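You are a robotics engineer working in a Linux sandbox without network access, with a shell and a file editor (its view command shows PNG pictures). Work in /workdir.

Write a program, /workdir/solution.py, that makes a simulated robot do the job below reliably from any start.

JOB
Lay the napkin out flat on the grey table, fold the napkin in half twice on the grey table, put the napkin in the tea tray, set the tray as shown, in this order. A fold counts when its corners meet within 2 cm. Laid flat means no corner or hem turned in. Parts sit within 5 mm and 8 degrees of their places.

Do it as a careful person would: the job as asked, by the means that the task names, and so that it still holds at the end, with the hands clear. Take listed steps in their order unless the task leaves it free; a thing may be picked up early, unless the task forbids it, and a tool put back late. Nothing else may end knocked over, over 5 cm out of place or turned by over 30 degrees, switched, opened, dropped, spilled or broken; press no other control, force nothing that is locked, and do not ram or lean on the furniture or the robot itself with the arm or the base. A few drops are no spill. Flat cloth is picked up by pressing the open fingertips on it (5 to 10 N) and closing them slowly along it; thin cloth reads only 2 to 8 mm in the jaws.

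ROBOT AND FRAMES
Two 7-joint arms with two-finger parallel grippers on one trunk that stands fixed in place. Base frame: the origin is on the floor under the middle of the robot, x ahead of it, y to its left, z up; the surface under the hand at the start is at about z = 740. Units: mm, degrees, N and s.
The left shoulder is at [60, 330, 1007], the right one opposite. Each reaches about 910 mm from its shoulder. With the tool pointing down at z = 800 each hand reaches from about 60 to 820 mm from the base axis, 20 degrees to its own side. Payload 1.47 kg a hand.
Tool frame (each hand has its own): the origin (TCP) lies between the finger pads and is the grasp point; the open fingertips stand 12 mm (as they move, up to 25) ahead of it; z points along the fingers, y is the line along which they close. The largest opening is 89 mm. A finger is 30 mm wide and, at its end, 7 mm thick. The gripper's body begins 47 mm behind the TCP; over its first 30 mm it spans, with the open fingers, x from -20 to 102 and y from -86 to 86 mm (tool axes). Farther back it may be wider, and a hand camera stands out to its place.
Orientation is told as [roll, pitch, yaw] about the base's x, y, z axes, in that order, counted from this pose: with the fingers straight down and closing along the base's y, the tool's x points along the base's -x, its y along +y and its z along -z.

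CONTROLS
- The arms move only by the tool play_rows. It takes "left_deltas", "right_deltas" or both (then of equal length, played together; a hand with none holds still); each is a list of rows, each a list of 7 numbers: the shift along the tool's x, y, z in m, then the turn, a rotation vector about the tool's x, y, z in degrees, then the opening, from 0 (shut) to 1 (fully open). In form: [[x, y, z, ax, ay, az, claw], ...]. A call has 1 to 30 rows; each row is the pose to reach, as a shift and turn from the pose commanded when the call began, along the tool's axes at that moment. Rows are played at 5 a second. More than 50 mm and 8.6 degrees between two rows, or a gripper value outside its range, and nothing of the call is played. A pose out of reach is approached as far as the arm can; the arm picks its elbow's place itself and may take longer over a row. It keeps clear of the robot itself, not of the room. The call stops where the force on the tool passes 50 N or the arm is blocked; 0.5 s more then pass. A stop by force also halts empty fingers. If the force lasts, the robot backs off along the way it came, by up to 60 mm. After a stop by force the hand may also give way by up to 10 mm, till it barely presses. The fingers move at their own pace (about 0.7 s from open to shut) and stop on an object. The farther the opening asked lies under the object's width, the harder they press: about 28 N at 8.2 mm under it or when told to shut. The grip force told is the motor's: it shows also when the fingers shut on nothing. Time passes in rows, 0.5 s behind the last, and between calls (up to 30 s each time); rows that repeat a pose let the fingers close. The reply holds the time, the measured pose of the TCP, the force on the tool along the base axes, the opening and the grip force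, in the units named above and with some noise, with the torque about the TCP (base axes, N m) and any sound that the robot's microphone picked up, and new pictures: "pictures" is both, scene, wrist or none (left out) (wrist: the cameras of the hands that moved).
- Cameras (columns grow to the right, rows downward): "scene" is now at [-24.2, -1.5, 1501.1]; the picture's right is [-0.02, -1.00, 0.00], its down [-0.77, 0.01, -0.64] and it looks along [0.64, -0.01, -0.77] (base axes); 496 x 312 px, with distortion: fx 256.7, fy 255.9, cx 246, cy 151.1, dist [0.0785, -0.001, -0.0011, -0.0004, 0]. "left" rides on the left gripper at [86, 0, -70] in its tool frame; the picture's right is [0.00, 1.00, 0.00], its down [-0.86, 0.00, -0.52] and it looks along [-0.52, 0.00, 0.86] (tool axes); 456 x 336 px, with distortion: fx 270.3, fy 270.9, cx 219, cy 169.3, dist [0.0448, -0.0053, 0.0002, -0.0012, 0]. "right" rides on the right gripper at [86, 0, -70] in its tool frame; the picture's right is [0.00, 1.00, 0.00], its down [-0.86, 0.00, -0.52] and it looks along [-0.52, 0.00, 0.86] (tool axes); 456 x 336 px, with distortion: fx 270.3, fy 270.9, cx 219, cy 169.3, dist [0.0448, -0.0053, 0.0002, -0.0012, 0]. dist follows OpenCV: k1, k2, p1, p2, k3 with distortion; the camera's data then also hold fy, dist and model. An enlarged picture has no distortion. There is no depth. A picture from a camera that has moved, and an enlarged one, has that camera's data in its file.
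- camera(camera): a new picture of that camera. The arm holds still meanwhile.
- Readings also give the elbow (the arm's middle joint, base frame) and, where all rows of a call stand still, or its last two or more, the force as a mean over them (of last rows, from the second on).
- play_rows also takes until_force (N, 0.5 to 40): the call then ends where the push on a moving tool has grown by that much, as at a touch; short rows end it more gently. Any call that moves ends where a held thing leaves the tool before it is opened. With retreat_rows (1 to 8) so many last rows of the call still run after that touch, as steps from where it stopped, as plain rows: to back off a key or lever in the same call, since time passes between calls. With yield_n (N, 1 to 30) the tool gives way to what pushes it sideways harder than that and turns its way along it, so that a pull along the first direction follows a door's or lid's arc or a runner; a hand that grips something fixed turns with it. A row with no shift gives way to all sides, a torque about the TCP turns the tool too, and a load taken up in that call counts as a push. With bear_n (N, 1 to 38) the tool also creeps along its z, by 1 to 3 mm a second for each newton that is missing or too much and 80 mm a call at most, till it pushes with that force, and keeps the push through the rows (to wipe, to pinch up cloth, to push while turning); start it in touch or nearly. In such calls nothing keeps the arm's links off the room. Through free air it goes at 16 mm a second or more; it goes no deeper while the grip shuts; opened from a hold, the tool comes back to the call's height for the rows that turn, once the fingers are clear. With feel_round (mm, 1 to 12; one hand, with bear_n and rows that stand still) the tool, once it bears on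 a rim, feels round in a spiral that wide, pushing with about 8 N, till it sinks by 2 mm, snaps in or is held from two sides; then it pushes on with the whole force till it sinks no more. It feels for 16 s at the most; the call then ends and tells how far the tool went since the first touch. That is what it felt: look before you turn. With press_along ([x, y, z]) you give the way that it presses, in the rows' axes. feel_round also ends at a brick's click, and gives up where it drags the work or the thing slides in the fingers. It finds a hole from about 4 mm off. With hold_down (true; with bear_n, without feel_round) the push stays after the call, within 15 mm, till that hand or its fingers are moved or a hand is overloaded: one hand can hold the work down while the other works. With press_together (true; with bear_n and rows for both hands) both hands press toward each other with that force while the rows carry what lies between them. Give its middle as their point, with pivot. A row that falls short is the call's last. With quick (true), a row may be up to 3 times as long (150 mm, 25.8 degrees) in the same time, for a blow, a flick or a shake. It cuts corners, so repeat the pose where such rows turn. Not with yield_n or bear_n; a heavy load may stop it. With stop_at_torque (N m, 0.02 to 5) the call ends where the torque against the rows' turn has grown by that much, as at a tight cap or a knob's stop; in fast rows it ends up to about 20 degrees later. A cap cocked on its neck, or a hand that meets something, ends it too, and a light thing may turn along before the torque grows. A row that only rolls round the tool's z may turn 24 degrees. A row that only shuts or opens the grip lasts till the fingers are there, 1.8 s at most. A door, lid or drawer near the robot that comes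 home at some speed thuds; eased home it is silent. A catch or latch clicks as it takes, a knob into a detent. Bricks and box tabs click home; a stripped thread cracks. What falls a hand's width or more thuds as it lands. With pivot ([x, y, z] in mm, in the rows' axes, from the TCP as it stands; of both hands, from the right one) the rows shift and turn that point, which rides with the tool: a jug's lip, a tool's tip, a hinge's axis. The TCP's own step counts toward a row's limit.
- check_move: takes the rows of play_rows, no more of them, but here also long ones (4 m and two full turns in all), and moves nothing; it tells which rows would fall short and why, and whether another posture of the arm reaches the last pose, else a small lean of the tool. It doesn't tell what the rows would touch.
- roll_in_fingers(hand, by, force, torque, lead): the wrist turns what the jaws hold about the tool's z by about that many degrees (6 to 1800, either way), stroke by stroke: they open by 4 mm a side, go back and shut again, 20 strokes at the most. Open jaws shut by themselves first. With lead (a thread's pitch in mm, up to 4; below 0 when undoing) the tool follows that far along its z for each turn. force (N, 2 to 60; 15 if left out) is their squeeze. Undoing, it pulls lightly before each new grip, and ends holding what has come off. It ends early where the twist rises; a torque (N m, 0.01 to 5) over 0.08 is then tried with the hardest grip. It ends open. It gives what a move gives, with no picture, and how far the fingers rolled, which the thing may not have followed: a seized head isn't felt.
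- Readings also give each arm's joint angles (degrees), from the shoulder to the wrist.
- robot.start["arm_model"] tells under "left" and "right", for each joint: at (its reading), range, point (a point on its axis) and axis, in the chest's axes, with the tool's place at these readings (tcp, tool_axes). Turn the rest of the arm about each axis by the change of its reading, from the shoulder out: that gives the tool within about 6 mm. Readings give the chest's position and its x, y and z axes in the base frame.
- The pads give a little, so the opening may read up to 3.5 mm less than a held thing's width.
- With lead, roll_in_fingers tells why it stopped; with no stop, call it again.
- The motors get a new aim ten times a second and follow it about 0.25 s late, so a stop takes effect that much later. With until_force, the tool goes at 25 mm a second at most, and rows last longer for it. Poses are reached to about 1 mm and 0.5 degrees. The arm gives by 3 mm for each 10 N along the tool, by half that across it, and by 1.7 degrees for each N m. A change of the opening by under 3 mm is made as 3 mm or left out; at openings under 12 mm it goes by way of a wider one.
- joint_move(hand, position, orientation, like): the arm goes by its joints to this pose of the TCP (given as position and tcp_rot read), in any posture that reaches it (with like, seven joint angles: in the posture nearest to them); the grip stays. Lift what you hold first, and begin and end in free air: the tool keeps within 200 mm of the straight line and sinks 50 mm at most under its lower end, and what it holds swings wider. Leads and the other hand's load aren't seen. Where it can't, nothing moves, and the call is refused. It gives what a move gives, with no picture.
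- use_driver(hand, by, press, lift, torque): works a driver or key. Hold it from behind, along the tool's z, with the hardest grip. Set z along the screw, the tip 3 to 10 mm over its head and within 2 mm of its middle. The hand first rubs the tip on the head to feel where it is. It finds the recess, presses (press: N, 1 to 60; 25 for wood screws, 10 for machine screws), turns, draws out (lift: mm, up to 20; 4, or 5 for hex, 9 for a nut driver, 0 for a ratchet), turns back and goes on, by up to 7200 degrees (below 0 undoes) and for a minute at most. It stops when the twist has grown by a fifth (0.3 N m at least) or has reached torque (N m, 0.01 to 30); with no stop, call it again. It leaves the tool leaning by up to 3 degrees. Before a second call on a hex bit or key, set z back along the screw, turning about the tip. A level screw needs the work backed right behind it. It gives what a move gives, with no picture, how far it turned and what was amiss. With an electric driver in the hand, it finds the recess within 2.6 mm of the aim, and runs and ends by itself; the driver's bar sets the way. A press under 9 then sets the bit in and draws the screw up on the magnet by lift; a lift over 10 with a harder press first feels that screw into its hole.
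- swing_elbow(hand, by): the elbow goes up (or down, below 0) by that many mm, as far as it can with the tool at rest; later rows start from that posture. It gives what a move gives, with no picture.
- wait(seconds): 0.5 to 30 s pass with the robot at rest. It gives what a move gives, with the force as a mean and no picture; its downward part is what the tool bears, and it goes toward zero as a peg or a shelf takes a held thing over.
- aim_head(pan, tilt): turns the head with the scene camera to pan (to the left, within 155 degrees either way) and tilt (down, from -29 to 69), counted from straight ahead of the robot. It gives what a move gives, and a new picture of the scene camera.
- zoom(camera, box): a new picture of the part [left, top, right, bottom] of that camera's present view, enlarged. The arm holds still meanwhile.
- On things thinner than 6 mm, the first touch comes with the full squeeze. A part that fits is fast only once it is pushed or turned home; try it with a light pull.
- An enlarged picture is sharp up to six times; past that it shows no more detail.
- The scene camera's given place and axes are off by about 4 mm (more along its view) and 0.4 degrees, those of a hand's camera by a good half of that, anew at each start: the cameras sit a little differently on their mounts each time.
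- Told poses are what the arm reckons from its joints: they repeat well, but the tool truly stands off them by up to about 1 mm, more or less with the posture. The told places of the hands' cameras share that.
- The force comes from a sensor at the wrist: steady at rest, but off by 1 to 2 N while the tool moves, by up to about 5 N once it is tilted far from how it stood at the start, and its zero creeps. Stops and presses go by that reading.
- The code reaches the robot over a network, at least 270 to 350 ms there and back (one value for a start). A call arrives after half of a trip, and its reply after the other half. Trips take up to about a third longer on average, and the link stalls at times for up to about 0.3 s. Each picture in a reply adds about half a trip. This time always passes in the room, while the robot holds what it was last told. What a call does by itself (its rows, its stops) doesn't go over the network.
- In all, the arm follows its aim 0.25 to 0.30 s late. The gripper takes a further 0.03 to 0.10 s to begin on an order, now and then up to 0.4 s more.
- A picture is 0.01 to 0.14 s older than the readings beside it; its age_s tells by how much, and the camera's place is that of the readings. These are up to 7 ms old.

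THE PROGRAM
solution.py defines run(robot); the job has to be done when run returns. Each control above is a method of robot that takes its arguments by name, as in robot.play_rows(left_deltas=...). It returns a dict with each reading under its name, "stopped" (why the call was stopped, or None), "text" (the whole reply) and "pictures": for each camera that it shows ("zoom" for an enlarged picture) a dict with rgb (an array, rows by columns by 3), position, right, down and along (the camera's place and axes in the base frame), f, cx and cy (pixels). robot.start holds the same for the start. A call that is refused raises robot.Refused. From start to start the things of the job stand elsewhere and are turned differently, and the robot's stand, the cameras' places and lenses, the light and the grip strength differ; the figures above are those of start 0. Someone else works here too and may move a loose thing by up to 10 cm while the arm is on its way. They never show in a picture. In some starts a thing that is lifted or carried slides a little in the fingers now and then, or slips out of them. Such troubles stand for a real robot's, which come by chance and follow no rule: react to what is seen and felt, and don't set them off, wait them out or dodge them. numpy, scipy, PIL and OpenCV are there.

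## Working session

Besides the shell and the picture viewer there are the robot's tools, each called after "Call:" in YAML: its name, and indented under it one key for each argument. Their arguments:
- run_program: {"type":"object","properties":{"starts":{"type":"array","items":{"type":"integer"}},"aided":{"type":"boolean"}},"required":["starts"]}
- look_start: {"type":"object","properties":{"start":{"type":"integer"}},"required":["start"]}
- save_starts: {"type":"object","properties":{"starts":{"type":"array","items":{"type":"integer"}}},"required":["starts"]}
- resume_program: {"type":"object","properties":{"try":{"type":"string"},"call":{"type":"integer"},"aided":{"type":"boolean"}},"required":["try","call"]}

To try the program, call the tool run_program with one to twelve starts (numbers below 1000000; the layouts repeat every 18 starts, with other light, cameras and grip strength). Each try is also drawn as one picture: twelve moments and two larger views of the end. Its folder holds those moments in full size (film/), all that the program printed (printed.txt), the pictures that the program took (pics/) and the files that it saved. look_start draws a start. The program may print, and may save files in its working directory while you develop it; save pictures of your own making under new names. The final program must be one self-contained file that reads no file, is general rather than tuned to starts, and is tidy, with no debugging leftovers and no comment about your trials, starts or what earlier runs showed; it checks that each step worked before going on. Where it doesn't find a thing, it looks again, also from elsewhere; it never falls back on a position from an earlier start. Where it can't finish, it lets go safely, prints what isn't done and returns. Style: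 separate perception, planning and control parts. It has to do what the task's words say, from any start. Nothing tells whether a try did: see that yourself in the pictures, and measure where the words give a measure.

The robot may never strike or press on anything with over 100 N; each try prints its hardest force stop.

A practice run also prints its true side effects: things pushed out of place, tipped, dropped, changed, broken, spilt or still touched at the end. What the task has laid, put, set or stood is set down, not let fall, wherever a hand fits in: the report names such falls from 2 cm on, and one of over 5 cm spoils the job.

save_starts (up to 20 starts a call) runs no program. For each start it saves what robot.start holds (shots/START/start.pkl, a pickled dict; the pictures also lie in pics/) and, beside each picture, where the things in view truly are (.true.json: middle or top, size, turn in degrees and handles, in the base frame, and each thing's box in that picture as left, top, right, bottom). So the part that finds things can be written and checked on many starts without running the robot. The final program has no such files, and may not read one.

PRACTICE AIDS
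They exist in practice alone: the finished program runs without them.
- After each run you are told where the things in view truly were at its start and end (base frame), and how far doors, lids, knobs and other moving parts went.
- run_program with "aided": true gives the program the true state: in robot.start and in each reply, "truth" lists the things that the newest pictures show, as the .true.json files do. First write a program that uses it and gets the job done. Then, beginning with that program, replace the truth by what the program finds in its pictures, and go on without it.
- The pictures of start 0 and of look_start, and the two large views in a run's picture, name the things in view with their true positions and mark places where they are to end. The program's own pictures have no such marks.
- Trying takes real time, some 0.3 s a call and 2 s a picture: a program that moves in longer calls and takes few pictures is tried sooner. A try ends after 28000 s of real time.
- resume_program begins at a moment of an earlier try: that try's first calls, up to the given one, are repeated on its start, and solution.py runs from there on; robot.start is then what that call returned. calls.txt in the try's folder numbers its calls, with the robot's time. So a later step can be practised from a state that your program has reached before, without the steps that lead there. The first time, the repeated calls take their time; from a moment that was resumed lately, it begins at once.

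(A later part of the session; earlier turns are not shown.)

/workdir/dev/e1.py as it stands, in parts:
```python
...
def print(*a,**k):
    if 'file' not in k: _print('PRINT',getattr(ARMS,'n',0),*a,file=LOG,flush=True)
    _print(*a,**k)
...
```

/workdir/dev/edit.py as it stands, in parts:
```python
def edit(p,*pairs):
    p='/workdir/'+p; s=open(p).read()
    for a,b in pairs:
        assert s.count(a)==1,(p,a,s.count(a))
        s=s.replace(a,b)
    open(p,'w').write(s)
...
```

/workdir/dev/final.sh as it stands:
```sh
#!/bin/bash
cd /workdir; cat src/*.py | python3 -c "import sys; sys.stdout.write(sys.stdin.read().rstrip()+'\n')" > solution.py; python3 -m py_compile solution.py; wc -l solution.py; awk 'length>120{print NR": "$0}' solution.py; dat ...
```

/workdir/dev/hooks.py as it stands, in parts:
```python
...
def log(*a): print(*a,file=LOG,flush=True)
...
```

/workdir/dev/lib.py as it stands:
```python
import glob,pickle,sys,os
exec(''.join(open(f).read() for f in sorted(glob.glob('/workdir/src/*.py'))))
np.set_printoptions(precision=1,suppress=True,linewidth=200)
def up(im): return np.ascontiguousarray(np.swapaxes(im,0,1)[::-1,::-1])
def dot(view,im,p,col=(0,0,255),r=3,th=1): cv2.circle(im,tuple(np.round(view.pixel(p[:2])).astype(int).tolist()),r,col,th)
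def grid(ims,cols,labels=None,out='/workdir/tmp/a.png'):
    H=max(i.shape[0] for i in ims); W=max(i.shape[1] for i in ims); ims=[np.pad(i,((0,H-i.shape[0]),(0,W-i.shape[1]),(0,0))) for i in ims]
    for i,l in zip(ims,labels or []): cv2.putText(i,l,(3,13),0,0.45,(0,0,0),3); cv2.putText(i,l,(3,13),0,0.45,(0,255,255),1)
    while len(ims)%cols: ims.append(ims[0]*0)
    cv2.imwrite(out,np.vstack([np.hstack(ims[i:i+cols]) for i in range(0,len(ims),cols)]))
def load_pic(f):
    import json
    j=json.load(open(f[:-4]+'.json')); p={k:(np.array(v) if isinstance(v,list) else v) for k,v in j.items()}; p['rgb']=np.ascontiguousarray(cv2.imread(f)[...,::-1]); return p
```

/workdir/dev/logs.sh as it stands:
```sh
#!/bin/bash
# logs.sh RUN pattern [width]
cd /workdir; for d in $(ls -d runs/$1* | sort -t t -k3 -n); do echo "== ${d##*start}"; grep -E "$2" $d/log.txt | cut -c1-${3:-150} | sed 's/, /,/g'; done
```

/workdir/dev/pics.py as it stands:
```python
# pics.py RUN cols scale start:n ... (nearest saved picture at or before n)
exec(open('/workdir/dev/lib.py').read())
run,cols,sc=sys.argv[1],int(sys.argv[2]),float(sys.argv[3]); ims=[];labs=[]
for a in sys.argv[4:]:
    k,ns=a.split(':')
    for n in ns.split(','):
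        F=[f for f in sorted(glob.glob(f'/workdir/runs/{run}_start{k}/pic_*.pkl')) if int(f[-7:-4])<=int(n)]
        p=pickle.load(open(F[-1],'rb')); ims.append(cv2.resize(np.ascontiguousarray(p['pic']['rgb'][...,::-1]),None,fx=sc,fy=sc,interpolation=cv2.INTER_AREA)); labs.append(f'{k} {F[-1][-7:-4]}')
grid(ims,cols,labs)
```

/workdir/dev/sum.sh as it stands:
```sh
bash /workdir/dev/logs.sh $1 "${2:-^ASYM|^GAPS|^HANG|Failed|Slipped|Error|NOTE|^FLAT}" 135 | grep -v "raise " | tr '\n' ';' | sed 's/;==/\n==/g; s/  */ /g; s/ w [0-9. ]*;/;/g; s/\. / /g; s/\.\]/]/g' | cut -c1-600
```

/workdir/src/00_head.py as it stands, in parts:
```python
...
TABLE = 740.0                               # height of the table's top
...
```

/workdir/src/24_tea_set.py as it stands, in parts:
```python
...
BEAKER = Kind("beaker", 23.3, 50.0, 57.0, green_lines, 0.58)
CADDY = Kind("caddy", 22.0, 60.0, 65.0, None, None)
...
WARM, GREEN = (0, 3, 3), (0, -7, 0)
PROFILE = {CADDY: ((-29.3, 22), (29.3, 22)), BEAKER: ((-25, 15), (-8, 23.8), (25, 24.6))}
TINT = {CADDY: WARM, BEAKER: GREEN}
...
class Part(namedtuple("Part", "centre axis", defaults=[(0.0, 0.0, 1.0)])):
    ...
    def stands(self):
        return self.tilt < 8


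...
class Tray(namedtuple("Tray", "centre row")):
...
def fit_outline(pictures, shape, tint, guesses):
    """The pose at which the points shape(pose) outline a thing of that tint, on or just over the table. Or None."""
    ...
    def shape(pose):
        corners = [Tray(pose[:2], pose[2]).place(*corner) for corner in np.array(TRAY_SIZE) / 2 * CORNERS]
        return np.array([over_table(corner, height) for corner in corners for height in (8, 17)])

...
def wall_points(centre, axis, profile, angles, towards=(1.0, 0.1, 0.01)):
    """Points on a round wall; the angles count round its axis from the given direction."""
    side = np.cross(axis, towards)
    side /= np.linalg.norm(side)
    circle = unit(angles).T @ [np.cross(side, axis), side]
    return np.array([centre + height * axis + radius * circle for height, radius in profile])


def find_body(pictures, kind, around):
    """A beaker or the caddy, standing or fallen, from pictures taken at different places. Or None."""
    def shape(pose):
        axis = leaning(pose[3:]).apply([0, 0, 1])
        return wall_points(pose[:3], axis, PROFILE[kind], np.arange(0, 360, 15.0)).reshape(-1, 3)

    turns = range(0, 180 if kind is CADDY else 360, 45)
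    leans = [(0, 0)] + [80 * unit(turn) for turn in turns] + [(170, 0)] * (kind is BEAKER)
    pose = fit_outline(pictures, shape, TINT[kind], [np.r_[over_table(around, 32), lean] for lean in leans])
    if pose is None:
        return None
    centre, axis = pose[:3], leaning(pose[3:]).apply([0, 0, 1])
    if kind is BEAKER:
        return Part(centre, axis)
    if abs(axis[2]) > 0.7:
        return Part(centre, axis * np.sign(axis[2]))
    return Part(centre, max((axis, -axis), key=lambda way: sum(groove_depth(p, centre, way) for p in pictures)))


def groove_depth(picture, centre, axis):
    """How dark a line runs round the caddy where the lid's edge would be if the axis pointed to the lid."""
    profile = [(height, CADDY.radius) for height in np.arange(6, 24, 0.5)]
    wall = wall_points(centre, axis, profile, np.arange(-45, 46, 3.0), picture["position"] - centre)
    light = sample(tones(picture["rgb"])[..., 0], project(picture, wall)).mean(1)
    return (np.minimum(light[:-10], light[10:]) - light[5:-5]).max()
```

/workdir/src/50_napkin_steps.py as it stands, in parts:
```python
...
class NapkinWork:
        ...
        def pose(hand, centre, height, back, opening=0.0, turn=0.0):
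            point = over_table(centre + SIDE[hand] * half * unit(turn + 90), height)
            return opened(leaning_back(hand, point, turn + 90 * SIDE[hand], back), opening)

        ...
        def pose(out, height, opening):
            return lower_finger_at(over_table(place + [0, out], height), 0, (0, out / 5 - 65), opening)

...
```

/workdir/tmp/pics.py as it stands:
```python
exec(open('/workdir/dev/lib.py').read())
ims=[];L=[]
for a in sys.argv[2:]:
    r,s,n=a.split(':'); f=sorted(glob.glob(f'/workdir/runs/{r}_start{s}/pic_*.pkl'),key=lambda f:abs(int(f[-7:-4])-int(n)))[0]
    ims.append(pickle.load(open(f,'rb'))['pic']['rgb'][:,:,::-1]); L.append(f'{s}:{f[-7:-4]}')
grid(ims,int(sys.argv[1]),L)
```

Call:
run_program:
  starts: [279,280,281,282,283,288,293,296,301,306,314,332]
  aided: true

```text
start 279: the program ran to its end; ended at 520 s after 241 calls; force stops 0; side effects: none; picture: runs/077_start279/film.png
truly, at the start (base frame, mm): napkin middle [492.0, 276.0, 756.0], its own corners [[419.0, 277.0, 741.0], [498.0, 358.0, 748.0], [640.0, 265.0, 741.0], [499.0, 182.0, 743.0]], 33% lying open; grey table top [600.0, -185.0, 740.0], turned 90.0 degrees; tea tray top [536.0, -421.0, 745.0], turned -93.0 degrees; tea tray middle [538.0, -371.0, 749.0], turned -93.0 degrees; red saucer middle [341.0, -187.0, 756.0], turned -21.0 degrees; green tea beaker middle [342.0, -368.0, 774.0], turned -90.0 degrees; red saucer middle [342.0, -296.0, 756.0], turned -90.0 degrees; green tea beaker middle [342.0, -436.0, 774.0], turned -90.0 degrees; copper tea caddy middle [391.0, -586.0, 770.0], turned 116.0 degrees; cup board middle [342.0, -360.0, 744.0], turned -90.0 degrees; tea tray leaflet middle [795.0, -124.0, 873.0], turned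 -89.0 degrees
truly, at the end (base frame, mm): napkin middle [531.0, -409.0, 747.0], its own corners [[601.0, -482.0, 747.0], [597.0, -476.0, 746.0], [606.0, -475.0, 748.0], [600.0, -477.0, 748.0]], 26% lying open; grey table top [600.0, -185.0, 740.0], turned 90.0 degrees; tea tray top [536.0, -420.0, 745.0], turned -93.0 degrees; tea tray middle [538.0, -371.0, 749.0], turned -93.0 degrees; red saucer middle [470.0, -258.0, 752.0], turned -100.0 degrees; green tea beaker middle [617.0, -264.0, 779.0], turned -35.0 degrees; red saucer middle [616.0, -265.0, 752.0], turned -179.0 degrees; green tea beaker middle [470.0, -258.0, 779.0], turned -72.0 degrees; copper tea caddy middle [545.0, -262.0, 775.0], turned 151.0 degrees; cup board middle [343.0, -360.0, 744.0], turned -90.0 degrees
Done: the napkin lies folded in the tray, and the tray is set.

start 280: the program ran to its end; ended at 548 s after 254 calls; force stops 0; side effects: none; picture: runs/077_start280/film.png
truly, at the start (base frame, mm): napkin middle [531.0, 195.0, 758.0], its own corners [[509.0, 224.0, 741.0], [587.0, 261.0, 759.0], [638.0, 106.0, 741.0], [457.0, 156.0, 742.0]], 34% lying open; grey table top [650.0, -235.0, 740.0], turned 90.0 degrees; tea tray top [604.0, -490.0, 745.0], turned -90.0 degrees; tea tray middle [605.0, -440.0, 749.0], turned -90.0 degrees; red saucer middle [407.0, -214.0, 752.0], turned 100.0 degrees; green tea beaker middle [392.0, -418.0, 774.0], turned -90.0 degrees; red saucer middle [392.0, -346.0, 756.0], turned -90.0 degrees; green tea beaker middle [415.0, -486.0, 774.0], turned -94.0 degrees; copper tea caddy middle [430.0, -632.0, 770.0], turned -152.0 degrees; cup board middle [392.0, -410.0, 744.0], turned -90.0 degrees; tea tray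 leaflet middle [849.0, -95.0, 873.0], turned -90.0 degrees
truly, at the end (base frame, mm): napkin middle [602.0, -481.0, 747.0], its own corners [[672.0, -551.0, 746.0], [674.0, -542.0, 746.0], [673.0, -547.0, 754.0], [673.0, -554.0, 755.0]], 27% lying open; grey table top [650.0, -235.0, 740.0], turned 90.0 degrees; tea tray top [604.0, -490.0, 745.0], turned -90.0 degrees; tea tray middle [605.0, -440.0, 749.0], turned -90.0 degrees; red saucer middle [531.0, -332.0, 752.0], turned 29.0 degrees; green tea beaker middle [678.0, -333.0, 779.0], turned -45.0 degrees; red saucer middle [679.0, -333.0, 752.0], turned 8.0 degrees; green tea beaker middle [531.0, -332.0, 779.0], turned -70.0 degrees; copper tea caddy middle [607.0, -332.0, 775.0], turned -113.0 degrees; cup board middle [390.0, -410.0, 744.0], turned -89.0 degrees
Done: the napkin lies folded in the tray, and the tray is set.

start 281: the program ran to its end; ended at 635 s after 287 calls; force stops 0; side effects: none; picture: runs/077_start281/film.png
truly, at the start (base frame, mm): napkin middle [587.0, 320.0, 757.0], its own corners [[526.0, 352.0, 740.0], [611.0, 405.0, 748.0], [722.0, 299.0, 741.0], [541.0, 239.0, 743.0]], 35% lying open; grey table top [700.0, -135.0, 740.0], turned 90.0 degrees; tea tray top [645.0, -408.0, 745.0], turned -95.0 degrees; tea tray middle [649.0, -358.0, 749.0], turned -95.0 degrees; red saucer middle [524.0, -80.0, 747.0], turned 177.0 degrees; green tea beaker middle [442.0, -318.0, 774.0], turned -90.0 degrees; red saucer middle [442.0, -246.0, 756.0], turned -90.0 degrees; green tea beaker middle [442.0, -386.0, 774.0], turned -90.0 degrees; copper tea caddy middle [442.0, -454.0, 779.0], turned -90.0 degrees; cup board middle [442.0, -310.0,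 744.0], turned -90.0 degrees
truly, at the end (base frame, mm): napkin middle [642.0, -390.0, 748.0], its own corners [[705.0, -467.0, 748.0], [704.0, -461.0, 746.0], [706.0, -464.0, 750.0], [708.0, -467.0, 749.0]], 26% lying open; grey table top [700.0, -135.0, 740.0], turned 90.0 degrees; tea tray top [645.0, -408.0, 745.0], turned -95.0 degrees; tea tray middle [649.0, -358.0, 749.0], turned -95.0 degrees; red saucer middle [730.0, -255.0, 752.0], turned 126.0 degrees; green tea beaker middle [731.0, -256.0, 779.0], turned -27.0 degrees; red saucer middle [586.0, -245.0, 752.0], turned 172.0 degrees; green tea beaker middle [586.0, -245.0, 779.0], turned -27.0 degrees; copper tea caddy middle [658.0, -250.0, 775.0], turned -85.0 degrees; cup board middle [442.0, -310.0, 744.0], turned -90.0 degrees
Trying again: what was held has slipped out.
Trying again: a finger met something beside the saucer.
Done: the napkin lies folded in the tray, and the tray is set.

start 282: the program ran to its end; ended at 535 s after 239 calls; force stops 0; side effects: none; picture: runs/077_start282/film.png
truly, at the start (base frame, mm): napkin middle [532.0, 286.0, 757.0], its own corners [[462.0, 284.0, 740.0], [543.0, 385.0, 763.0], [670.0, 322.0, 741.0], [496.0, 222.0, 741.0]], 34% lying open; grey table top [700.0, -135.0, 740.0], turned 90.0 degrees; tea tray top [653.0, -389.0, 745.0], turned -87.0 degrees; tea tray middle [651.0, -339.0, 749.0], turned -87.0 degrees; red saucer middle [459.0, -116.0, 752.0], turned 26.0 degrees; green tea beaker middle [442.0, -318.0, 774.0], turned -90.0 degrees; red saucer middle [442.0, -246.0, 756.0], turned -90.0 degrees; green tea beaker middle [461.0, -404.0, 774.0], turned 64.0 degrees; copper tea caddy middle [470.0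, -537.0, 762.0], turned -178.0 degrees; cup board middle [442.0, -310.0, 744.0], turned -90.0 degrees
truly, at the end (base frame, mm): napkin middle [646.0, -379.0, 747.0], its own corners [[718.0, -450.0, 746.0], [719.0, -439.0, 746.0], [721.0, -446.0, 749.0], [716.0, -450.0, 749.0]], 27% lying open; grey table top [700.0, -135.0, 740.0], turned 90.0 degrees; tea tray top [653.0, -389.0, 745.0], turned -87.0 degrees; tea tray middle [651.0, -339.0, 749.0], turned -87.0 degrees; red saucer middle [573.0, -236.0, 752.0], turned -42.0 degrees; green tea beaker middle [720.0, -226.0, 779.0], turned -59.0 degrees; red saucer middle [718.0, -227.0, 752.0], turned -169.0 degrees; green tea beaker middle [573.0, -234.0, 779.0], turned 78.0 degrees; copper tea caddy middle [646.0, -231.0, 775.0], turned -97.0 degrees; cup board middle [440.0, -310.0, 744.0], turned -89.0 degrees
Done: the napkin lies folded in the tray, and the tray is set.

start 283: the program ran to its end; ended at 639 s after 270 calls; force stops 0; side effects: none; picture: runs/077_start283/film.png
truly, at the start (base frame, mm): napkin middle [653.0, 408.0, 758.0], its own corners [[547.0, 418.0, 741.0], [652.0, 494.0, 745.0], [792.0, 414.0, 741.0], [610.0, 330.0, 741.0]], 35% lying open; grey table top [750.0, -35.0, 740.0], turned 90.0 degrees; tea tray top [678.0, -306.0, 745.0], turned -97.0 degrees; tea tray middle [684.0, -256.0, 749.0], turned -97.0 degrees; red saucer middle [492.0, -70.0, 756.0], turned -90.0 degrees; green tea beaker middle [492.0, -218.0, 774.0], turned -90.0 degrees; red saucer middle [492.0, -146.0, 756.0], turned -90.0 degrees; green tea beaker middle [499.0, -433.0, 765.0], turned -7.0 degrees; copper tea caddy middle [501.0, -327.0, 779.0], turned 18.0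 degrees; cup board middle [492.0, -210.0, 744.0], turned -90.0 degrees
truly, at the end (base frame, mm): napkin middle [674.0, -292.0, 748.0], its own corners [[739.0, -369.0, 747.0], [737.0, -366.0, 746.0], [740.0, -363.0, 752.0], [738.0, -366.0, 753.0]], 26% lying open; grey table top [750.0, -35.0, 740.0], turned 90.0 degrees; tea tray top [678.0, -306.0, 745.0], turned -97.0 degrees; tea tray middle [684.0, -256.0, 749.0], turned -97.0 degrees; red saucer middle [624.0, -142.0, 752.0], turned 172.0 degrees; green tea beaker middle [770.0, -160.0, 779.0], turned -122.0 degrees; green tea beaker middle [622.0, -142.0, 779.0], turned 19.0 degrees; copper tea caddy middle [697.0, -150.0, 775.0], turned 9.0 degrees; cup board middle [493.0, -210.0, 744.0], turned -90.0 degrees
truly, parts that move: green mailer left front ear turns from 90 (shut) to 0 (open) degrees: -0 at the start, -0 to -0 on the way, -0 at the end; green mailer front wall turns from 90 (shut) to 0 (open) degrees: -0 at the start, -0 to -0 on the way, -0 at the end
Done: the napkin lies folded in the tray, and the tray is set.

start 288: the program ran to its end; ended at 566 s after 253 calls; force stops 0; side effects: none; picture: runs/077_start288/film.png
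truly, at the start (base frame, mm): napkin middle [649.0, 396.0, 759.0], its own corners [[604.0, 395.0, 742.0], [635.0, 484.0, 752.0], [712.0, 349.0, 785.0], [630.0, 299.0, 741.0]], 28% lying open; grey table top [750.0, -35.0, 740.0], turned 90.0 degrees; tea tray top [669.0, -277.0, 745.0], turned -94.0 degrees; tea tray middle [672.0, -228.0, 749.0], turned -94.0 degrees; red saucer middle [492.0, -37.0, 756.0], turned -118.0 degrees; green tea beaker middle [492.0, -218.0, 774.0], turned -90.0 degrees; red saucer middle [492.0, -146.0, 756.0], turned -90.0 degrees; green tea beaker middle [492.0, -286.0, 774.0], turned -90.0 degrees; copper tea caddy middle [492.0, -354.0, 779.0], turned -90.0 degrees; cup board middle [492.0, -210.0, 744.0], turned -90.0 degrees
truly, at the end (base frame, mm): napkin middle [667.0, -269.0, 747.0], its own corners [[734.0, -344.0, 746.0], [736.0, -334.0, 746.0], [733.0, -341.0, 748.0], [735.0, -347.0, 747.0]], 27% lying open; grey table top [750.0, -35.0, 740.0], turned 90.0 degrees; tea tray top [669.0, -277.0, 745.0], turned -94.0 degrees; tea tray middle [672.0, -228.0, 749.0], turned -94.0 degrees; red saucer middle [607.0, -116.0, 752.0], turned 165.0 degrees; green tea beaker middle [752.0, -124.0, 779.0], turned -158.0 degrees; red saucer middle [752.0, -124.0, 752.0], turned 173.0 degrees; green tea beaker middle [606.0, -116.0, 779.0], turned -155.0 degrees; copper tea caddy middle [679.0, -119.0, 775.0], turned -91.0 degrees; cup board middle [494.0, -210.0, 744.0], turned -90.0 degrees
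truly, parts that move: green mailer left front ear turns from 90 (shut) to 0 (open) degrees: -0 at the start, -0 to -0 on the way, -0 at the end
Done: the napkin lies folded in the tray, and the tray is set.

start 293: the program ran to its end; ended at 499 s after 234 calls; force stops 0; side effects: none; picture: runs/077_start293/film.png
truly, at the start (base frame, mm): napkin middle [630.0, 164.0, 759.0], its own corners [[588.0, 214.0, 750.0], [688.0, 228.0, 746.0], [744.0, 111.0, 741.0], [573.0, 102.0, 743.0]], 33% lying open; grey table top [750.0, -235.0, 740.0], turned 90.0 degrees; tea tray top [684.0, -475.0, 745.0], turned -91.0 degrees; tea tray middle [685.0, -425.0, 749.0], turned -91.0 degrees; red saucer middle [502.0, -143.0, 747.0], turned -31.0 degrees; green tea beaker middle [492.0, -418.0, 774.0], turned -90.0 degrees; red saucer middle [492.0, -346.0, 756.0], turned -90.0 degrees; green tea beaker middle [503.0, -503.0, 774.0], turned -147.0 degrees; copper tea caddy middle [510.0, -636.0, 770.0], turned 136.0 degrees; cup board middle [492.0, -410.0, 744.0], turned -90.0 degrees
truly, at the end (base frame, mm): napkin middle [677.0, -465.0, 747.0], its own corners [[749.0, -537.0, 749.0], [749.0, -525.0, 746.0], [751.0, -530.0, 749.0], [746.0, -538.0, 750.0]], 27% lying open; grey table top [750.0, -235.0, 740.0], turned 90.0 degrees; tea tray top [684.0, -475.0, 745.0], turned -91.0 degrees; tea tray middle [685.0, -425.0, 749.0], turned -91.0 degrees; red saucer middle [613.0, -318.0, 752.0], turned -54.0 degrees; green tea beaker middle [758.0, -320.0, 779.0], turned -50.0 degrees; green tea beaker middle [611.0, -318.0, 779.0], turned -127.0 degrees; copper tea caddy middle [688.0, -318.0, 775.0], turned 170.0 degrees; cup board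 middle [492.0, -410.0, 744.0], turned -90.0 degrees
Done: the napkin lies folded in the tray, and the tray is set.

start 296: the program ran to its end; ended at 620 s after 279 calls; force stops 0; side effects: none; picture: runs/077_start296/film.png
truly, at the start (base frame, mm): napkin middle [606.0, 389.0, 758.0], its own corners [[557.0, 414.0, 741.0], [623.0, 482.0, 755.0], [736.0, 383.0, 741.0], [553.0, 331.0, 741.0]], 33% lying open; grey table top [800.0, -85.0, 740.0], turned 90.0 degrees; tea tray top [740.0, -330.0, 745.0], turned -95.0 degrees; tea tray middle [744.0, -280.0, 749.0], turned -95.0 degrees; red saucer middle [606.0, -27.0, 747.0], turned 66.0 degrees; green tea beaker middle [542.0, -281.0, 774.0], turned -89.0 degrees; red saucer middle [542.0, -209.0, 756.0], turned -89.0 degrees; green tea beaker middle [543.0, -349.0, 774.0], turned -89.0 degrees; copper tea caddy middle [557.0, -503.0, 762.0], turned -177.0 degrees; cup board middle [542.0, -273.0, 744.0], turned -89.0 degrees
truly, at the end (base frame, mm): napkin middle [734.0, -318.0, 747.0], its own corners [[803.0, -388.0, 746.0], [803.0, -382.0, 746.0], [807.0, -384.0, 751.0], [806.0, -389.0, 746.0]], 26% lying open; grey table top [800.0, -85.0, 740.0], turned 90.0 degrees; tea tray top [740.0, -330.0, 745.0], turned -95.0 degrees; tea tray middle [744.0, -280.0, 749.0], turned -95.0 degrees; green tea beaker middle [824.0, -178.0, 779.0], turned -159.0 degrees; red saucer middle [679.0, -167.0, 752.0], turned 169.0 degrees; green tea beaker middle [679.0, -167.0, 779.0], turned -93.0 degrees; copper tea caddy middle [753.0, -173.0, 777.0], turned -138.0 degrees; cup board middle [545.0, -273.0, 744.0], turned -90.0 degrees
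truly, parts that move: green mailer left front ear turns from 90 (shut) to 0 (open) degrees: -0 at the start, -0 to -0 on the way, -0 at the end
Done: the napkin lies folded in the tray, and the tray is set.

start 301: the program ran to its end; ended at 556 s after 243 calls; force stops 0; side effects: none; picture: runs/077_start301/film.png
truly, at the start (base frame, mm): napkin middle [653.0, 408.0, 758.0], its own corners [[547.0, 418.0, 741.0], [652.0, 494.0, 745.0], [792.0, 414.0, 741.0], [610.0, 330.0, 741.0]], 35% lying open; grey table top [750.0, -35.0, 740.0], turned 90.0 degrees; tea tray top [678.0, -306.0, 745.0], turned -97.0 degrees; tea tray middle [684.0, -256.0, 749.0], turned -97.0 degrees; red saucer middle [492.0, -70.0, 756.0], turned -90.0 degrees; green tea beaker middle [492.0, -218.0, 774.0], turned -90.0 degrees; red saucer middle [492.0, -146.0, 756.0], turned -90.0 degrees; green tea beaker middle [499.0, -433.0, 765.0], turned -7.0 degrees; copper tea caddy middle [501.0, -327.0, 779.0], turned 18.0 degrees; cup board middle [492.0, -210.0, 744.0], turned -90.0 degrees
truly, at the end (base frame, mm): napkin middle [674.0, -296.0, 747.0], its own corners [[735.0, -375.0, 746.0], [736.0, -370.0, 746.0], [740.0, -371.0, 752.0], [736.0, -375.0, 753.0]], 27% lying open; grey table top [750.0, -35.0, 740.0], turned 90.0 degrees; tea tray top [678.0, -306.0, 745.0], turned -97.0 degrees; tea tray middle [684.0, -256.0, 749.0], turned -97.0 degrees; red saucer middle [625.0, -141.0, 752.0], turned 172.0 degrees; green tea beaker middle [768.0, -159.0, 779.0], turned -131.0 degrees; green tea beaker middle [624.0, -141.0, 779.0], turned 19.0 degrees; copper tea caddy middle [697.0, -150.0, 775.0], turned 11.0 degrees; cup board middle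 [489.0, -210.0, 744.0], turned -89.0 degrees
truly, parts that move: green mailer left front ear turns from 90 (shut) to 0 (open) degrees: -0 at the start, -0 to -0 on the way, -0 at the end; green mailer front wall turns from 90 (shut) to 0 (open) degrees: -0 at the start, -0 to -0 on the way, -0 at the end
Done: the napkin lies folded in the tray, and the tray is set.

start 306: the program ran to its end; ended at 608 s after 273 calls; force stops 0; side effects: none; picture: runs/077_start306/film.png
truly, at the start (base frame, mm): napkin middle [649.0, 396.0, 759.0], its own corners [[604.0, 395.0, 742.0], [635.0, 484.0, 752.0], [712.0, 349.0, 785.0], [630.0, 299.0, 741.0]], 28% lying open; grey table top [750.0, -35.0, 740.0], turned 90.0 degrees; tea tray top [669.0, -277.0, 745.0], turned -94.0 degrees; tea tray middle [672.0, -228.0, 749.0], turned -94.0 degrees; red saucer middle [492.0, -37.0, 756.0], turned -118.0 degrees; green tea beaker middle [492.0, -218.0, 774.0], turned -90.0 degrees; red saucer middle [492.0, -146.0, 756.0], turned -90.0 degrees; green tea beaker middle [492.0, -286.0, 774.0], turned -90.0 degrees; copper tea caddy middle [492.0, -354.0, 779.0], turned -90.0 degrees; cup board middle [492.0, -210.0, 744.0], turned -90.0 degrees
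truly, at the end (base frame, mm): napkin middle [669.0, -263.0, 747.0], its own corners [[731.0, -342.0, 746.0], [735.0, -329.0, 746.0], [735.0, -335.0, 748.0], [731.0, -344.0, 747.0]], 27% lying open; grey table top [750.0, -35.0, 740.0], turned 90.0 degrees; tea tray top [669.0, -277.0, 745.0], turned -94.0 degrees; tea tray middle [672.0, -228.0, 749.0], turned -94.0 degrees; red saucer middle [607.0, -115.0, 752.0], turned 154.0 degrees; green tea beaker middle [754.0, -125.0, 779.0], turned -158.0 degrees; green tea beaker middle [608.0, -116.0, 779.0], turned -159.0 degrees; copper tea caddy middle [680.0, -120.0, 775.0], turned -90.0 degrees; cup board middle [492.0, -210.0, 744.0], turned -90.0 degrees
truly, parts that move: green mailer left front ear turns from 90 (shut) to 0 (open) degrees: -0 at the start, -0 to -0 on the way, -0 at the end
Done: the napkin lies folded in the tray, and the tray is set.

start 314: the program ran to its end; ended at 587 s after 262 calls; force stops 0; side effects: none; picture: runs/077_start314/film.png
truly, at the start (base frame, mm): napkin middle [606.0, 389.0, 758.0], its own corners [[557.0, 414.0, 741.0], [623.0, 482.0, 755.0], [736.0, 383.0, 741.0], [553.0, 331.0, 741.0]], 33% lying open; grey table top [800.0, -85.0, 740.0], turned 90.0 degrees; tea tray top [740.0, -330.0, 745.0], turned -95.0 degrees; tea tray middle [744.0, -280.0, 749.0], turned -95.0 degrees; red saucer middle [606.0, -27.0, 747.0], turned 66.0 degrees; green tea beaker middle [542.0, -281.0, 774.0], turned -89.0 degrees; red saucer middle [542.0, -209.0, 756.0], turned -89.0 degrees; green tea beaker middle [543.0, -349.0, 774.0], turned -89.0 degrees; copper tea caddy middle [557.0, -503.0, 762.0], turned -177.0 degrees; cup board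 middle [542.0, -273.0, 744.0], turned -89.0 degrees
truly, at the end (base frame, mm): napkin middle [738.0, -322.0, 747.0], its own corners [[811.0, -392.0, 746.0], [813.0, -383.0, 746.0], [808.0, -387.0, 752.0], [810.0, -392.0, 747.0]], 27% lying open; grey table top [800.0, -85.0, 740.0], turned 90.0 degrees; tea tray top [740.0, -330.0, 745.0], turned -95.0 degrees; tea tray middle [744.0, -280.0, 749.0], turned -95.0 degrees; green tea beaker middle [825.0, -179.0, 779.0], turned -159.0 degrees; red saucer middle [681.0, -168.0, 752.0], turned 171.0 degrees; green tea beaker middle [680.0, -168.0, 779.0], turned -91.0 degrees; copper tea caddy middle [754.0, -174.0, 775.0], turned -139.0 degrees; cup board middle [543.0, -273.0, 744.0], turned -89.0 degrees
truly, parts that move: green mailer left front ear turns from 90 (shut) to 0 (open) degrees: -0 at the start, -0 to -0 on the way, -0 at the end
Done: the napkin lies folded in the tray, and the tray is set.

start 332: the program ran to its end; ended at 593 s after 262 calls; force stops 0; side effects: none; picture: runs/077_start332/film.png
truly, at the start (base frame, mm): napkin middle [606.0, 389.0, 758.0], its own corners [[557.0, 414.0, 741.0], [623.0, 482.0, 755.0], [736.0, 383.0, 741.0], [553.0, 331.0, 741.0]], 33% lying open; grey table top [800.0, -85.0, 740.0], turned 90.0 degrees; tea tray top [740.0, -330.0, 745.0], turned -95.0 degrees; tea tray middle [744.0, -280.0, 749.0], turned -95.0 degrees; red saucer middle [606.0, -27.0, 747.0], turned 66.0 degrees; green tea beaker middle [542.0, -281.0, 774.0], turned -89.0 degrees; red saucer middle [542.0, -209.0, 756.0], turned -89.0 degrees; green tea beaker middle [543.0, -349.0, 774.0], turned -89.0 degrees; copper tea caddy middle [557.0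, -503.0, 762.0], turned -177.0 degrees; cup board middle [542.0, -273.0, 744.0], turned -89.0 degrees
truly, at the end (base frame, mm): napkin middle [744.0, -320.0, 747.0], its own corners [[820.0, -385.0, 746.0], [819.0, -379.0, 746.0], [822.0, -379.0, 751.0], [822.0, -382.0, 746.0]], 27% lying open; grey table top [800.0, -85.0, 740.0], turned 90.0 degrees; tea tray top [740.0, -330.0, 745.0], turned -95.0 degrees; tea tray middle [744.0, -280.0, 749.0], turned -95.0 degrees; green tea beaker middle [825.0, -178.0, 779.0], turned -159.0 degrees; red saucer middle [679.0, -166.0, 752.0], turned -176.0 degrees; green tea beaker middle [680.0, -166.0, 779.0], turned -89.0 degrees; copper tea caddy middle [754.0, -172.0, 775.0], turned -140.0 degrees; cup board middle [542.0, -273.0, 744.0], turned -89.0 degrees
truly, parts that move: green mailer left front ear turns from 90 (shut) to 0 (open) degrees: -0 at the start, -0 to -0 on the way, -0 at the end
Done: the napkin lies folded in the tray, and the tray is set.
```

```bash
cd /workdir && bash dev/sum.sh 077 "^GAPS|Failed|Slipped|Error|NOTE|^FLAT" | sed -E 's/\[\[[^;]*;/;/g' | cut -c1-260
```

```text
== 279;FLAT 59 [293 294 290 294] [2 1 1 1];GAPS1 [5.5 5.2] ;GAPS2 11.1 ;GAPS3 9.3 ;GAPS3 9.3 [[4,-6,1],[0,0,0],[9,1,2],[3,-1,2]]
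== 280;FLAT 74 [292 291 294 288] [3 1 1 1];GAPS1 [4.4 2 ] ;GAPS2 8.1 ;GAPS3 15.0 ;GAPS3 15.0 [[0,0,0],[2,9,0],[1,4,8],[1,-3,9]]
== 281;FLAT 73 [292 294 292 289] [5 1 1 1];GAPS1 [8.8 3.2] ;GAPS2 8.8 ;GAPS3 7.8 ;GAPS3 7.8 [[1,-6,2],[0,0,0],[2,-3,4],[4,-6,3]]
== 282;FLAT 48 [295 294 292 290] [1 1 1 1];GAPS1 [5.1 5.2] ;GAPS2 5.4 ;GAPS3 11.8 ;GAPS3 11.8 [[0,0,0],[1,11,0],[3,4,3],[-2,0,3]]
== 283;FLAT 90 [291 294 292 293] [1 2 1 1];GAPS1 [6.4 3.6] ;GAPS2 13.4 ;GAPS3 7.9 ;GAPS3 7.9 [[2,-3,1],[0,0,0],[3,3,6],[1,0,7]]
== 288;FLAT 73 [293 292 294 292] [5 1 1 1];GAPS1 [6.4 4.1] ;GAPS2 5.8 ;GAPS3 13.1 ;GAPS3 13.1 [[0,0,0],[2,10,0],[-1,3,2],[1,-3,1]]
== 293;FLAT 54 [291 291 294 289] [13 1 1 1];GAPS1 [14.6 3.2] ;GAPS2 11.4 ;GAPS3 13.9 ;GAPS3 13.9 [[0,-12,3],[0,0,0],[2,-5,3],[-3,-13,4]]
== 296;FLAT 69 [290 290 289 291] [ 2 1 1 10];GAPS1 [6.7 9.7] ;GAPS2 9.4 ;GAPS3 7.6 ;GAPS3 7.6 [[0,0,0],[0,6,0],[4,4,5],[3,-1,0]]
== 301;FLAT 63 [293 294 291 291] [4 2 1 1];GAPS1 [5.1 2.8] ;GAPS2 10.2 ;GAPS3 8.8 ;GAPS3 8.8 [[0,0,0],[1,5,0],[5,4,6],[1,0,7]]
== 306;FLAT 75 [292 291 294 291] [5 1 1 1];GAPS1 [4.9 4.2] ;GAPS2 14.0 ;GAPS3 15.6 ;GAPS3 15.6 [[0,0,0],[4,13,0],[4,7,2],[0,-2,1]]
== 314;FLAT 71 [290 292 286 286] [ 2 1 1 10];GAPS1 [4.9 9.5] ;GAPS2 11.4 ;GAPS3 9.5 ;GAPS3 9.5 [[0,0,0],[2,9,0],[-3,5,6],[-1,0,1]]
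== 332;FLAT 71 [292 293 287 288] [ 1 1 1 10];GAPS1 [ 4.4 10.4] ;GAPS2 12.2 ;GAPS3 8.1 ;GAPS3 8.1 ;
```

```bash
cd /workdir && cat > tmp/t.py <<'E'
import pickle,glob
last=None
for f in sorted(glob.glob('runs/077_start296/pic_*.pkl')):
    T=[t for t in pickle.load(open(f,'rb'))['truth'] if 'caddy' in t['name']]
    s=str([{k:v for k,v in t.items() if k!='name'} for t in T])
    if T and s!=last: print(f[-7:-4],s[:330]); last=s
E
python3 tmp/t.py | tail -5; grep -E "caddy" runs/077_start296/log.txt | tail -6; python3 dev/pics.py 077 3 0.9 296:246,258,275
```

```text
233 [{'centre': [563.0, 97.0, 770.0], 'size': [44.0, 44.0, 60.0], 'yaw': -94.0, 'tilt': 0, 'foot_top_z': [740.0, 800.0]}]
240 [{'centre': [753.0, -174.0, 852.0], 'size': [44.0, 44.0, 60.0], 'yaw': -140.0, 'tilt': 0, 'foot_top_z': [821.0, 882.0]}]
246 [{'centre': [754.0, -174.0, 775.0], 'size': [44.0, 44.0, 60.0], 'yaw': -139.0, 'tilt': 0, 'foot_top_z': [745.0, 805.0]}]
267 [{'centre': [751.0, -173.0, 854.0], 'size': [44.0, 44.0, 60.0], 'yaw': -140.0, 'tilt': 1, 'foot_top_z': [824.0, 885.0]}]
273 [{'centre': [753.0, -173.0, 777.0], 'size': [44.0, 44.0, 60.0], 'yaw': -138.0, 'tilt': 6, 'foot_top_z': [744.0, 810.0]}]
set_part n 248 t 564.9 caddy  w 88.8
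locate n 262 t 587.3 caddy [ 754.3 -170.   779.5] 7 w 88.8
pick n 265 t 596.9 caddy 32.6 w 43.2
carry n 271 t 608.1 caddy None w 53.2
locate n 275 t 612.2 caddy [ 751.1 -171.   780.2] 6 w 88.8
set_part n 275 t 612.2 caddy  w 88.8
```

View /workdir/tmp/a.png

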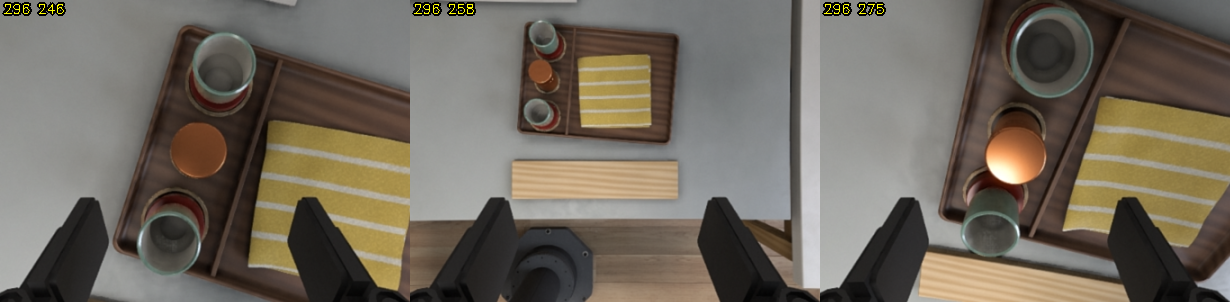

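```bash
cd /workdir && cat > tmp/t.py <<'E'
exec(open('/workdir/dev/lib.py').read())
import re
R=[]
for d in sorted(glob.glob('runs/077_*')+glob.glob('runs/073_*')):
    for l in open(d+'/log.txt'):
        m=re.match(r'locate n (\d+) t \S+ caddy \[(.*?)\] (\d+)',l)
        if not m: continue
        n=int(m[1]); c=np.array(m[2].split(),float)
        try: P=[pickle.load(open(f'{d}/pic_{k:03d}.pkl','rb')) for k in (n-2,n)]
        except: continue
        T=[t for t in P[0]['truth'] if 'caddy' in t['name']]
        if not T or T[0]['tilt']>3: continue
        t=np.array(T[0]['centre']); pics=[p['pic'] for p in P]
        up_=np.array([0,0,1.])
        sh=lambda pose: wall_points(pose[:3],up_,PROFILE[CADDY],np.arange(0,360,15.0)).reshape(-1,3)
        b=fit_outline(pics,sh,WARM,[c])
        e=fit_outline(pics[:1],lambda p:sh(np.r_[p,TABLE+34]),WARM,[c[:2]])
        f=lambda v:np.full(2,99.) if v is None else v[:2]-t[:2]
        R.append([*f(c),*f(b),*f(e),int(m[3]),t[2]])
R=np.array(R); print(len(R))
for name,S in (('all',R),('on tray',R[R[:,7]==775])):
  for k,nm in enumerate(('free','upright2','top')):
    E=np.linalg.norm(S[:,2*k:2*k+2],axis=1); print(name,nm,np.percentile(E,[50,80,95,100]),S[:,2*k:2*k+2][E<20].mean(0))
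print(np.bincount(R[:,6].astype(int)))
E
python3 tmp/t.py
```

```text
83
all free [1.5 2.4 2.8 4. ] [-0.2  0.1]
all upright2 [1.4 2.  2.6 3.6] [-0.3  0.1]
all top [1.3 1.9 2.9 4.2] [-0.1  0. ]
on tray free [1.5 2.2 2.6 4. ] [0.1 0.1]
on tray upright2 [1.4 2.  2.5 2.6] [-0.3  0.1]
on tray top [1.3 1.9 3.  4.2] [-0.1 -0.1]
[ 3 38 30  8  2  1  0  1]
```

```bash
cd /workdir && cat > tmp/ed.py <<'E'
exec(open('/workdir/dev/edit.py').read())
edit('src/24_tea_set.py',
("""    if kind is BEAKER:
        return Part(centre, axis)
    if abs(axis[2]) > 0.7:
        return Part(centre, axis * np.sign(axis[2]))
    return Part(centre, max((axis, -axis), key=lambda way: sum(groove_depth(p, centre, way) for p in pictures)))
""","""    if kind is CADDY and abs(axis[2]) > 0.7:
        axis *= np.sign(axis[2])
    elif kind is CADDY:
        axis = max((axis, -axis), key=lambda way: sum(groove_depth(picture, centre, way) for picture in pictures))
    if not Part(centre, axis).stands:
        return Part(centre, axis)
    centre = fit_outline(pictures, lambda middle: shape(np.r_[middle, 0, 0]), TINT[kind], [centre])
    return None if centre is None else Part(centre)
"""),
("        return self.tilt < 8\n","        return self.tilt < 11\n"))
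E
python3 tmp/ed.py; bash dev/final.sh; python3 -m pyflakes solution.py; sed -n '/^SETTING/,/^    def picture/p;/    def pick/,/    def upright/p;/    def nudge/,$p' solution.py; grep -c . solution.py; grep -nE '^$' -A2 solution.py | awk 'BEGIN{c=0} /^[0-9]+[:-]$/{c++; if(c>2) print "3 blanks at",$0; next} {c=0}'
```

```text
1732 solution.py
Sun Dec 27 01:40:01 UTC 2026
SETTING = ((SAUCER, 1), (SAUCER, -1), (BEAKER, 1), (BEAKER, -1), (CADDY, 0))  # parts and their rings, in order
SET_SAUCER = SAUCER._replace(level=TRAY_FLOOR + SAUCER.height, least=0.2)     # glare can make it pale
STANDS_ON = {SAUCER: WIDE_RING, BEAKER: SET_SAUCER, CADDY: SMALL_RING}
GRIP_HEIGHT = 32.0               # of the fingertips over the table, on a beaker or the caddy
CARRY_HEIGHT = 80.0              # of a carried part's foot
ON_PLACE = (0.0, 2.6, 3.1, 3.6)  # how far off its place a part may be seen, by how often it has been set down there


class TrayWork:
    """Finds the tray and sets the parts on it, with the right hand."""

    def __init__(self, arms, room):
        self.arms, self.room = arms, room
        self.grey = self.tray = None
        self.parts = {}                  # for each kind, where such parts were last seen
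        self.offsets = {}                # for each ring, how far from its expected place a close look has shown it
        self.placings = Counter()        # for each part and ring, how often in a row the hand has set it down there
        self.missed = []                 # the poses in which the hand has tried to take a part since it last held one

    def picture(self):
    def pick(self, kind, place, heading, lean, play):
        """Takes an upright part. Gives the most by which its foot may lie under the fingertips."""
        def above(height):
            return opened(holding(kind, place, height, heading, lean), 2 * kind.radius + play)

        self.missed.append(above(GRIP_HEIGHT))
        self.arms.go("right", above(110), above(74))
        met = self.arms.creep("right", above(-8 if kind is SAUCER else GRIP_HEIGHT))
        pose = self.arms.pose("right")
        if kind is SAUCER and met and pose[2] < above(12)[2]:
            pose = shifted(self.arms.measured("right"), [0, 0, 1.5 + play / 4])
        elif met:
            raise Failed(f"a finger met something beside the {kind.name}")
        self.shut_on(kind, 2 * kind.radius, pose)
        return pose[2] - above(0)[2]

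    def set_down(self, kind, width, pose):
        """Lowers the held part towards the pose until it rests, and lets go of it."""
        if not self.arms.creep("right", pose):
            raise Failed(f"the {kind.name} met no ground")
        pose = self.arms.measured("right")
        self.arms.go("right", *[opened(pose, width + change) for change in (-2, 3, 9, 9)])
        back = -55 * axes_of(pose)[:, 2] if np.hypot(*pose[4:6]) > 25 else np.zeros(3)
        pose = opened(shifted(pose, back), width + 9)
        self.arms.go("right", pose, shifted(pose, [0, 0, TABLE + 130 - pose[2]]), step=25)

    def stand_up(self, kind, part):
        """Takes a fallen part to the free table and turns it upright there, or else onto its side. Tells where."""
        others = self.others(part, PROFILE)
        turning = min([*turnings(kind, part, self.tray, others), *by_its_ends(kind, part, others)],
                      key=lambda way: way.cost + 100 * sum(alike(way.take, pose) for pose in self.missed))
        take, put = turning.take, resting(kind, turning, self.room, others)
        back = -axes_of(take)[:, 2]
        self.missed.append(take)
        self.arms.go("right", shifted(take, 50 * back + [0, 0, 70]), shifted(take, 50 * back))
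        if self.arms.creep("right", take) and distance(self.arms.measured("right")[:3], take[:3]) > 6:
            raise Failed(f"a finger met something beside the {kind.name}")
        take = shifted(self.arms.measured("right"), back)
        self.shut_on(kind, turning.width, take)
        self.arms.go("right", opened(shifted(take, [0, 0, 80]), put[6]), shifted(put, [0, 0, 85]),
                     shifted(put, [0, 0, 24]), step=35, turn=6)
        self.set_down(kind, turning.width, shifted(put, [0, 0, -20]))
        return (put[:3] + FALLEN_GRIP * axes_of(put)[:, 2])[:2]

    def upright(self, kind, place):
    def nudge(self, saucer):
        """Sets the shut fingertips in a saucer that lies against a rim, and slides it clear. Tells where to."""
        def tips(place, height):
            return tips_at(over_table(place, height), headings_at(goal)[0], lean_to_reach("right", over_table(goal, 0)))

        goal = clear_of_rims(self.tray, saucer.place, self.others(saucer, self.parts))
        if distance(goal, saucer.place) > 3:
            self.arms.go("right", tips(saucer.place, 110), tips(saucer.place, 40), step=25)
            self.arms.creep("right", tips(saucer.place, 5))
            height = self.arms.measured("right")[2] - tips(saucer.place, 0)[2]
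            self.arms.go("right", *[tips(place, height) for place in (saucer.place, goal, goal)], step=4, bear_n=3)
            self.arms.rise(["right"], 70, 0)
        return goal

    def set_part(self, kind, ring):
        """Brings a part to its ring, and corrects it until it is seen to sit there."""
        place = self.survey(lambda: self.loose(kind, ring), kind.name)[0]
        if ring not in self.offsets or distance(place, self.tray.ring(ring)) > 25:
            self.offsets[ring] = self.aim(kind, ring) - self.tray.ring(ring)
        goal = self.tray.ring(ring) + self.offsets[ring]
        for _ in range(4):
            part, picture = self.upright(kind, place)
            if distance(part.place, goal) < ON_PLACE[self.placings[kind, ring]]:
                return
            placings = self.placings.pop((kind, ring), 0)
            if kind is SAUCER and any(distance(pose[:2], part.place) < 35 for pose in self.missed):
                part, picture = self.locate(kind, self.nudge(part))
            self.carry(kind, part, picture, goal)
            self.placings[kind, ring] = min(placings + 1, len(ON_PLACE) - 1)
            place = goal
        raise Failed(f"the {kind.name} does not sit in its place")

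    def set_tray(self):
        """Stands up what lies on the tray, sets the parts, and looks again at those that may have been disturbed."""
        self.find_tray()
        for kind in PROFILE:
            for k, place in enumerate(self.parts[kind]):
                if self.tray.heights(place):
                    self.parts[kind][k] = self.upright(kind, place)[0].place
        for kind, ring in SETTING + SETTING[2:]:
            if kind is not SAUCER or all(distance(place, self.tray.ring(ring)) > 30 for place in self.parts[BEAKER]):
                self.set_part(kind, ring)




# ----------------------------------------------------------------------------
# The job
# ----------------------------------------------------------------------------

def insist(step, recover, tries):
    """Does a step, and after a failure recovers and tries it again."""
    for left in reversed(range(tries)):
        try:
            return step()
        except Failed as failure:
            recover()
            if not left:
                raise
            print(f"Trying again: {failure}.")


def run(robot):
    arms = Arms(robot)
    napkin = NapkinWork(arms)
    undone = "the napkin is not folded and stowed, and the tray is not set"
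    try:
        napkin.find()
        tea = TrayWork(arms, napkin.room)
        insist(partial(napkin.fold_and_stow, tea), napkin.recover, 3)
        undone = "the tray is not fully set"
        free_hand = partial(arms.let_go, "right")
        insist(tea.calibrate, free_hand, 3)
        insist(tea.set_tray, free_hand, 9)
        undone = "the napkin no longer lies well in the tray"
        insist(partial(napkin.settle, tea.tray), free_hand, 2)
        print("Done: the napkin lies folded in the tray, and the tray is set.")
    except Failed as failure:
        print(f"Not done: {undone}, because {failure}.")
    for hand in HANDS:
        with suppress(Failed):
            arms.swing(hand, PARKED[hand])
1400
3 blanks at 1695:
3 blanks at 1696:
python3.13: No module named pyflakes
```

```bash
cd /workdir && python3 - <<'E'
import glob
for f in glob.glob('src/*.py'):
    s=open(f).read().rstrip('\n')+'\n'
    if not f.endswith('60_job.py'): s+='\n\n'
    open(f,'w').write(s)
E
head -c 200 src/10_geometry.py | head -3; bash dev/final.sh; python3 - <<'E'
import ast,re,collections
s=open('/workdir/solution.py').read(); t=ast.parse(s)
names=[n.name for n in ast.walk(t) if isinstance(n,(ast.FunctionDef,ast.ClassDef))]
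for n in t.body:
    if isinstance(n,ast.Assign): names+=[x.id for x in ast.walk(n.targets[0]) if isinstance(x,ast.Name)]
    if isinstance(n,(ast.Import,ast.ImportFrom)): names+=[a.asname or a.name for a in n.names]
c=collections.Counter(re.findall(r'\w+',s))
print('unused',[n for n in names if c[n]<2 and not n.startswith('__')])
for f in ast.walk(t):
    if isinstance(f,ast.FunctionDef):
        st={x.id for x in ast.walk(f) if isinstance(x,ast.Name) and isinstance(x.ctx,ast.Store)}|{a.arg for a in f.args.args}
        ld={x.id for x in ast.walk(f) if isinstance(x,ast.Name) and isinstance(x.ctx,ast.Load)}
        if st-ld-{'_','self'}: print(f.name,st-ld)
print([s[:m.start()].count('\n') for m in re.finditer(r'\n{4,}',s)], [s[:m.start()].count('\n') for m in re.finditer(r'[^\n-]\n{1,2}# -----',s)][:12])
E
grep -nE "open\(|truth|start [0-9]|TODO" solution.py
```

```text
# ----------------------------------------------------------------------------
# Geometry
#
1738 solution.py
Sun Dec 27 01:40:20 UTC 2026
unused []
[1697] [47, 171, 301, 493, 710, 843, 970, 1116, 1457, 1703]
755:def is_open(sheet, slack):
760:def is_nearly_open(sheet):
1221:            if is_nearly_open(self.sheet) and not ready_to_fold(self.sheet, self.room):
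1236:                if is_nearly_open(self.sheet):
1240:                        if is_open(self.sheet, max(11, count + 6)):
```

```bash
cd /workdir && python3 - <<'E'
s=open('src/60_job.py').read().lstrip('\n'); open('src/60_job.py','w').write(s)
E
bash dev/final.sh; sed -n '44,50p;1694,1703p' solution.py; python3 -c "import ast;ast.parse(open('/workdir/solution.py').read())"; cp solution.py tmp/solution_078.py
```

```text
1736 solution.py
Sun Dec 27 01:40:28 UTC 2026
# Geometry
#
# A pose is an array [x, y, z, heading, lean_x, lean_y, opening]. The heading is the
# side on which the hand's camera sits, the lean is the way the fingers point away
# from straight down. Poses of this form can be blended linearly.
# ----------------------------------------------------------------------------

                if self.tray.heights(place):
                    self.parts[kind][k] = self.upright(kind, place)[0].place
        for kind, ring in SETTING + SETTING[2:]:
            if kind is not SAUCER or all(distance(place, self.tray.ring(ring)) > 30 for place in self.parts[BEAKER]):
                self.set_part(kind, ring)


# ----------------------------------------------------------------------------
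# The job
# ----------------------------------------------------------------------------
```

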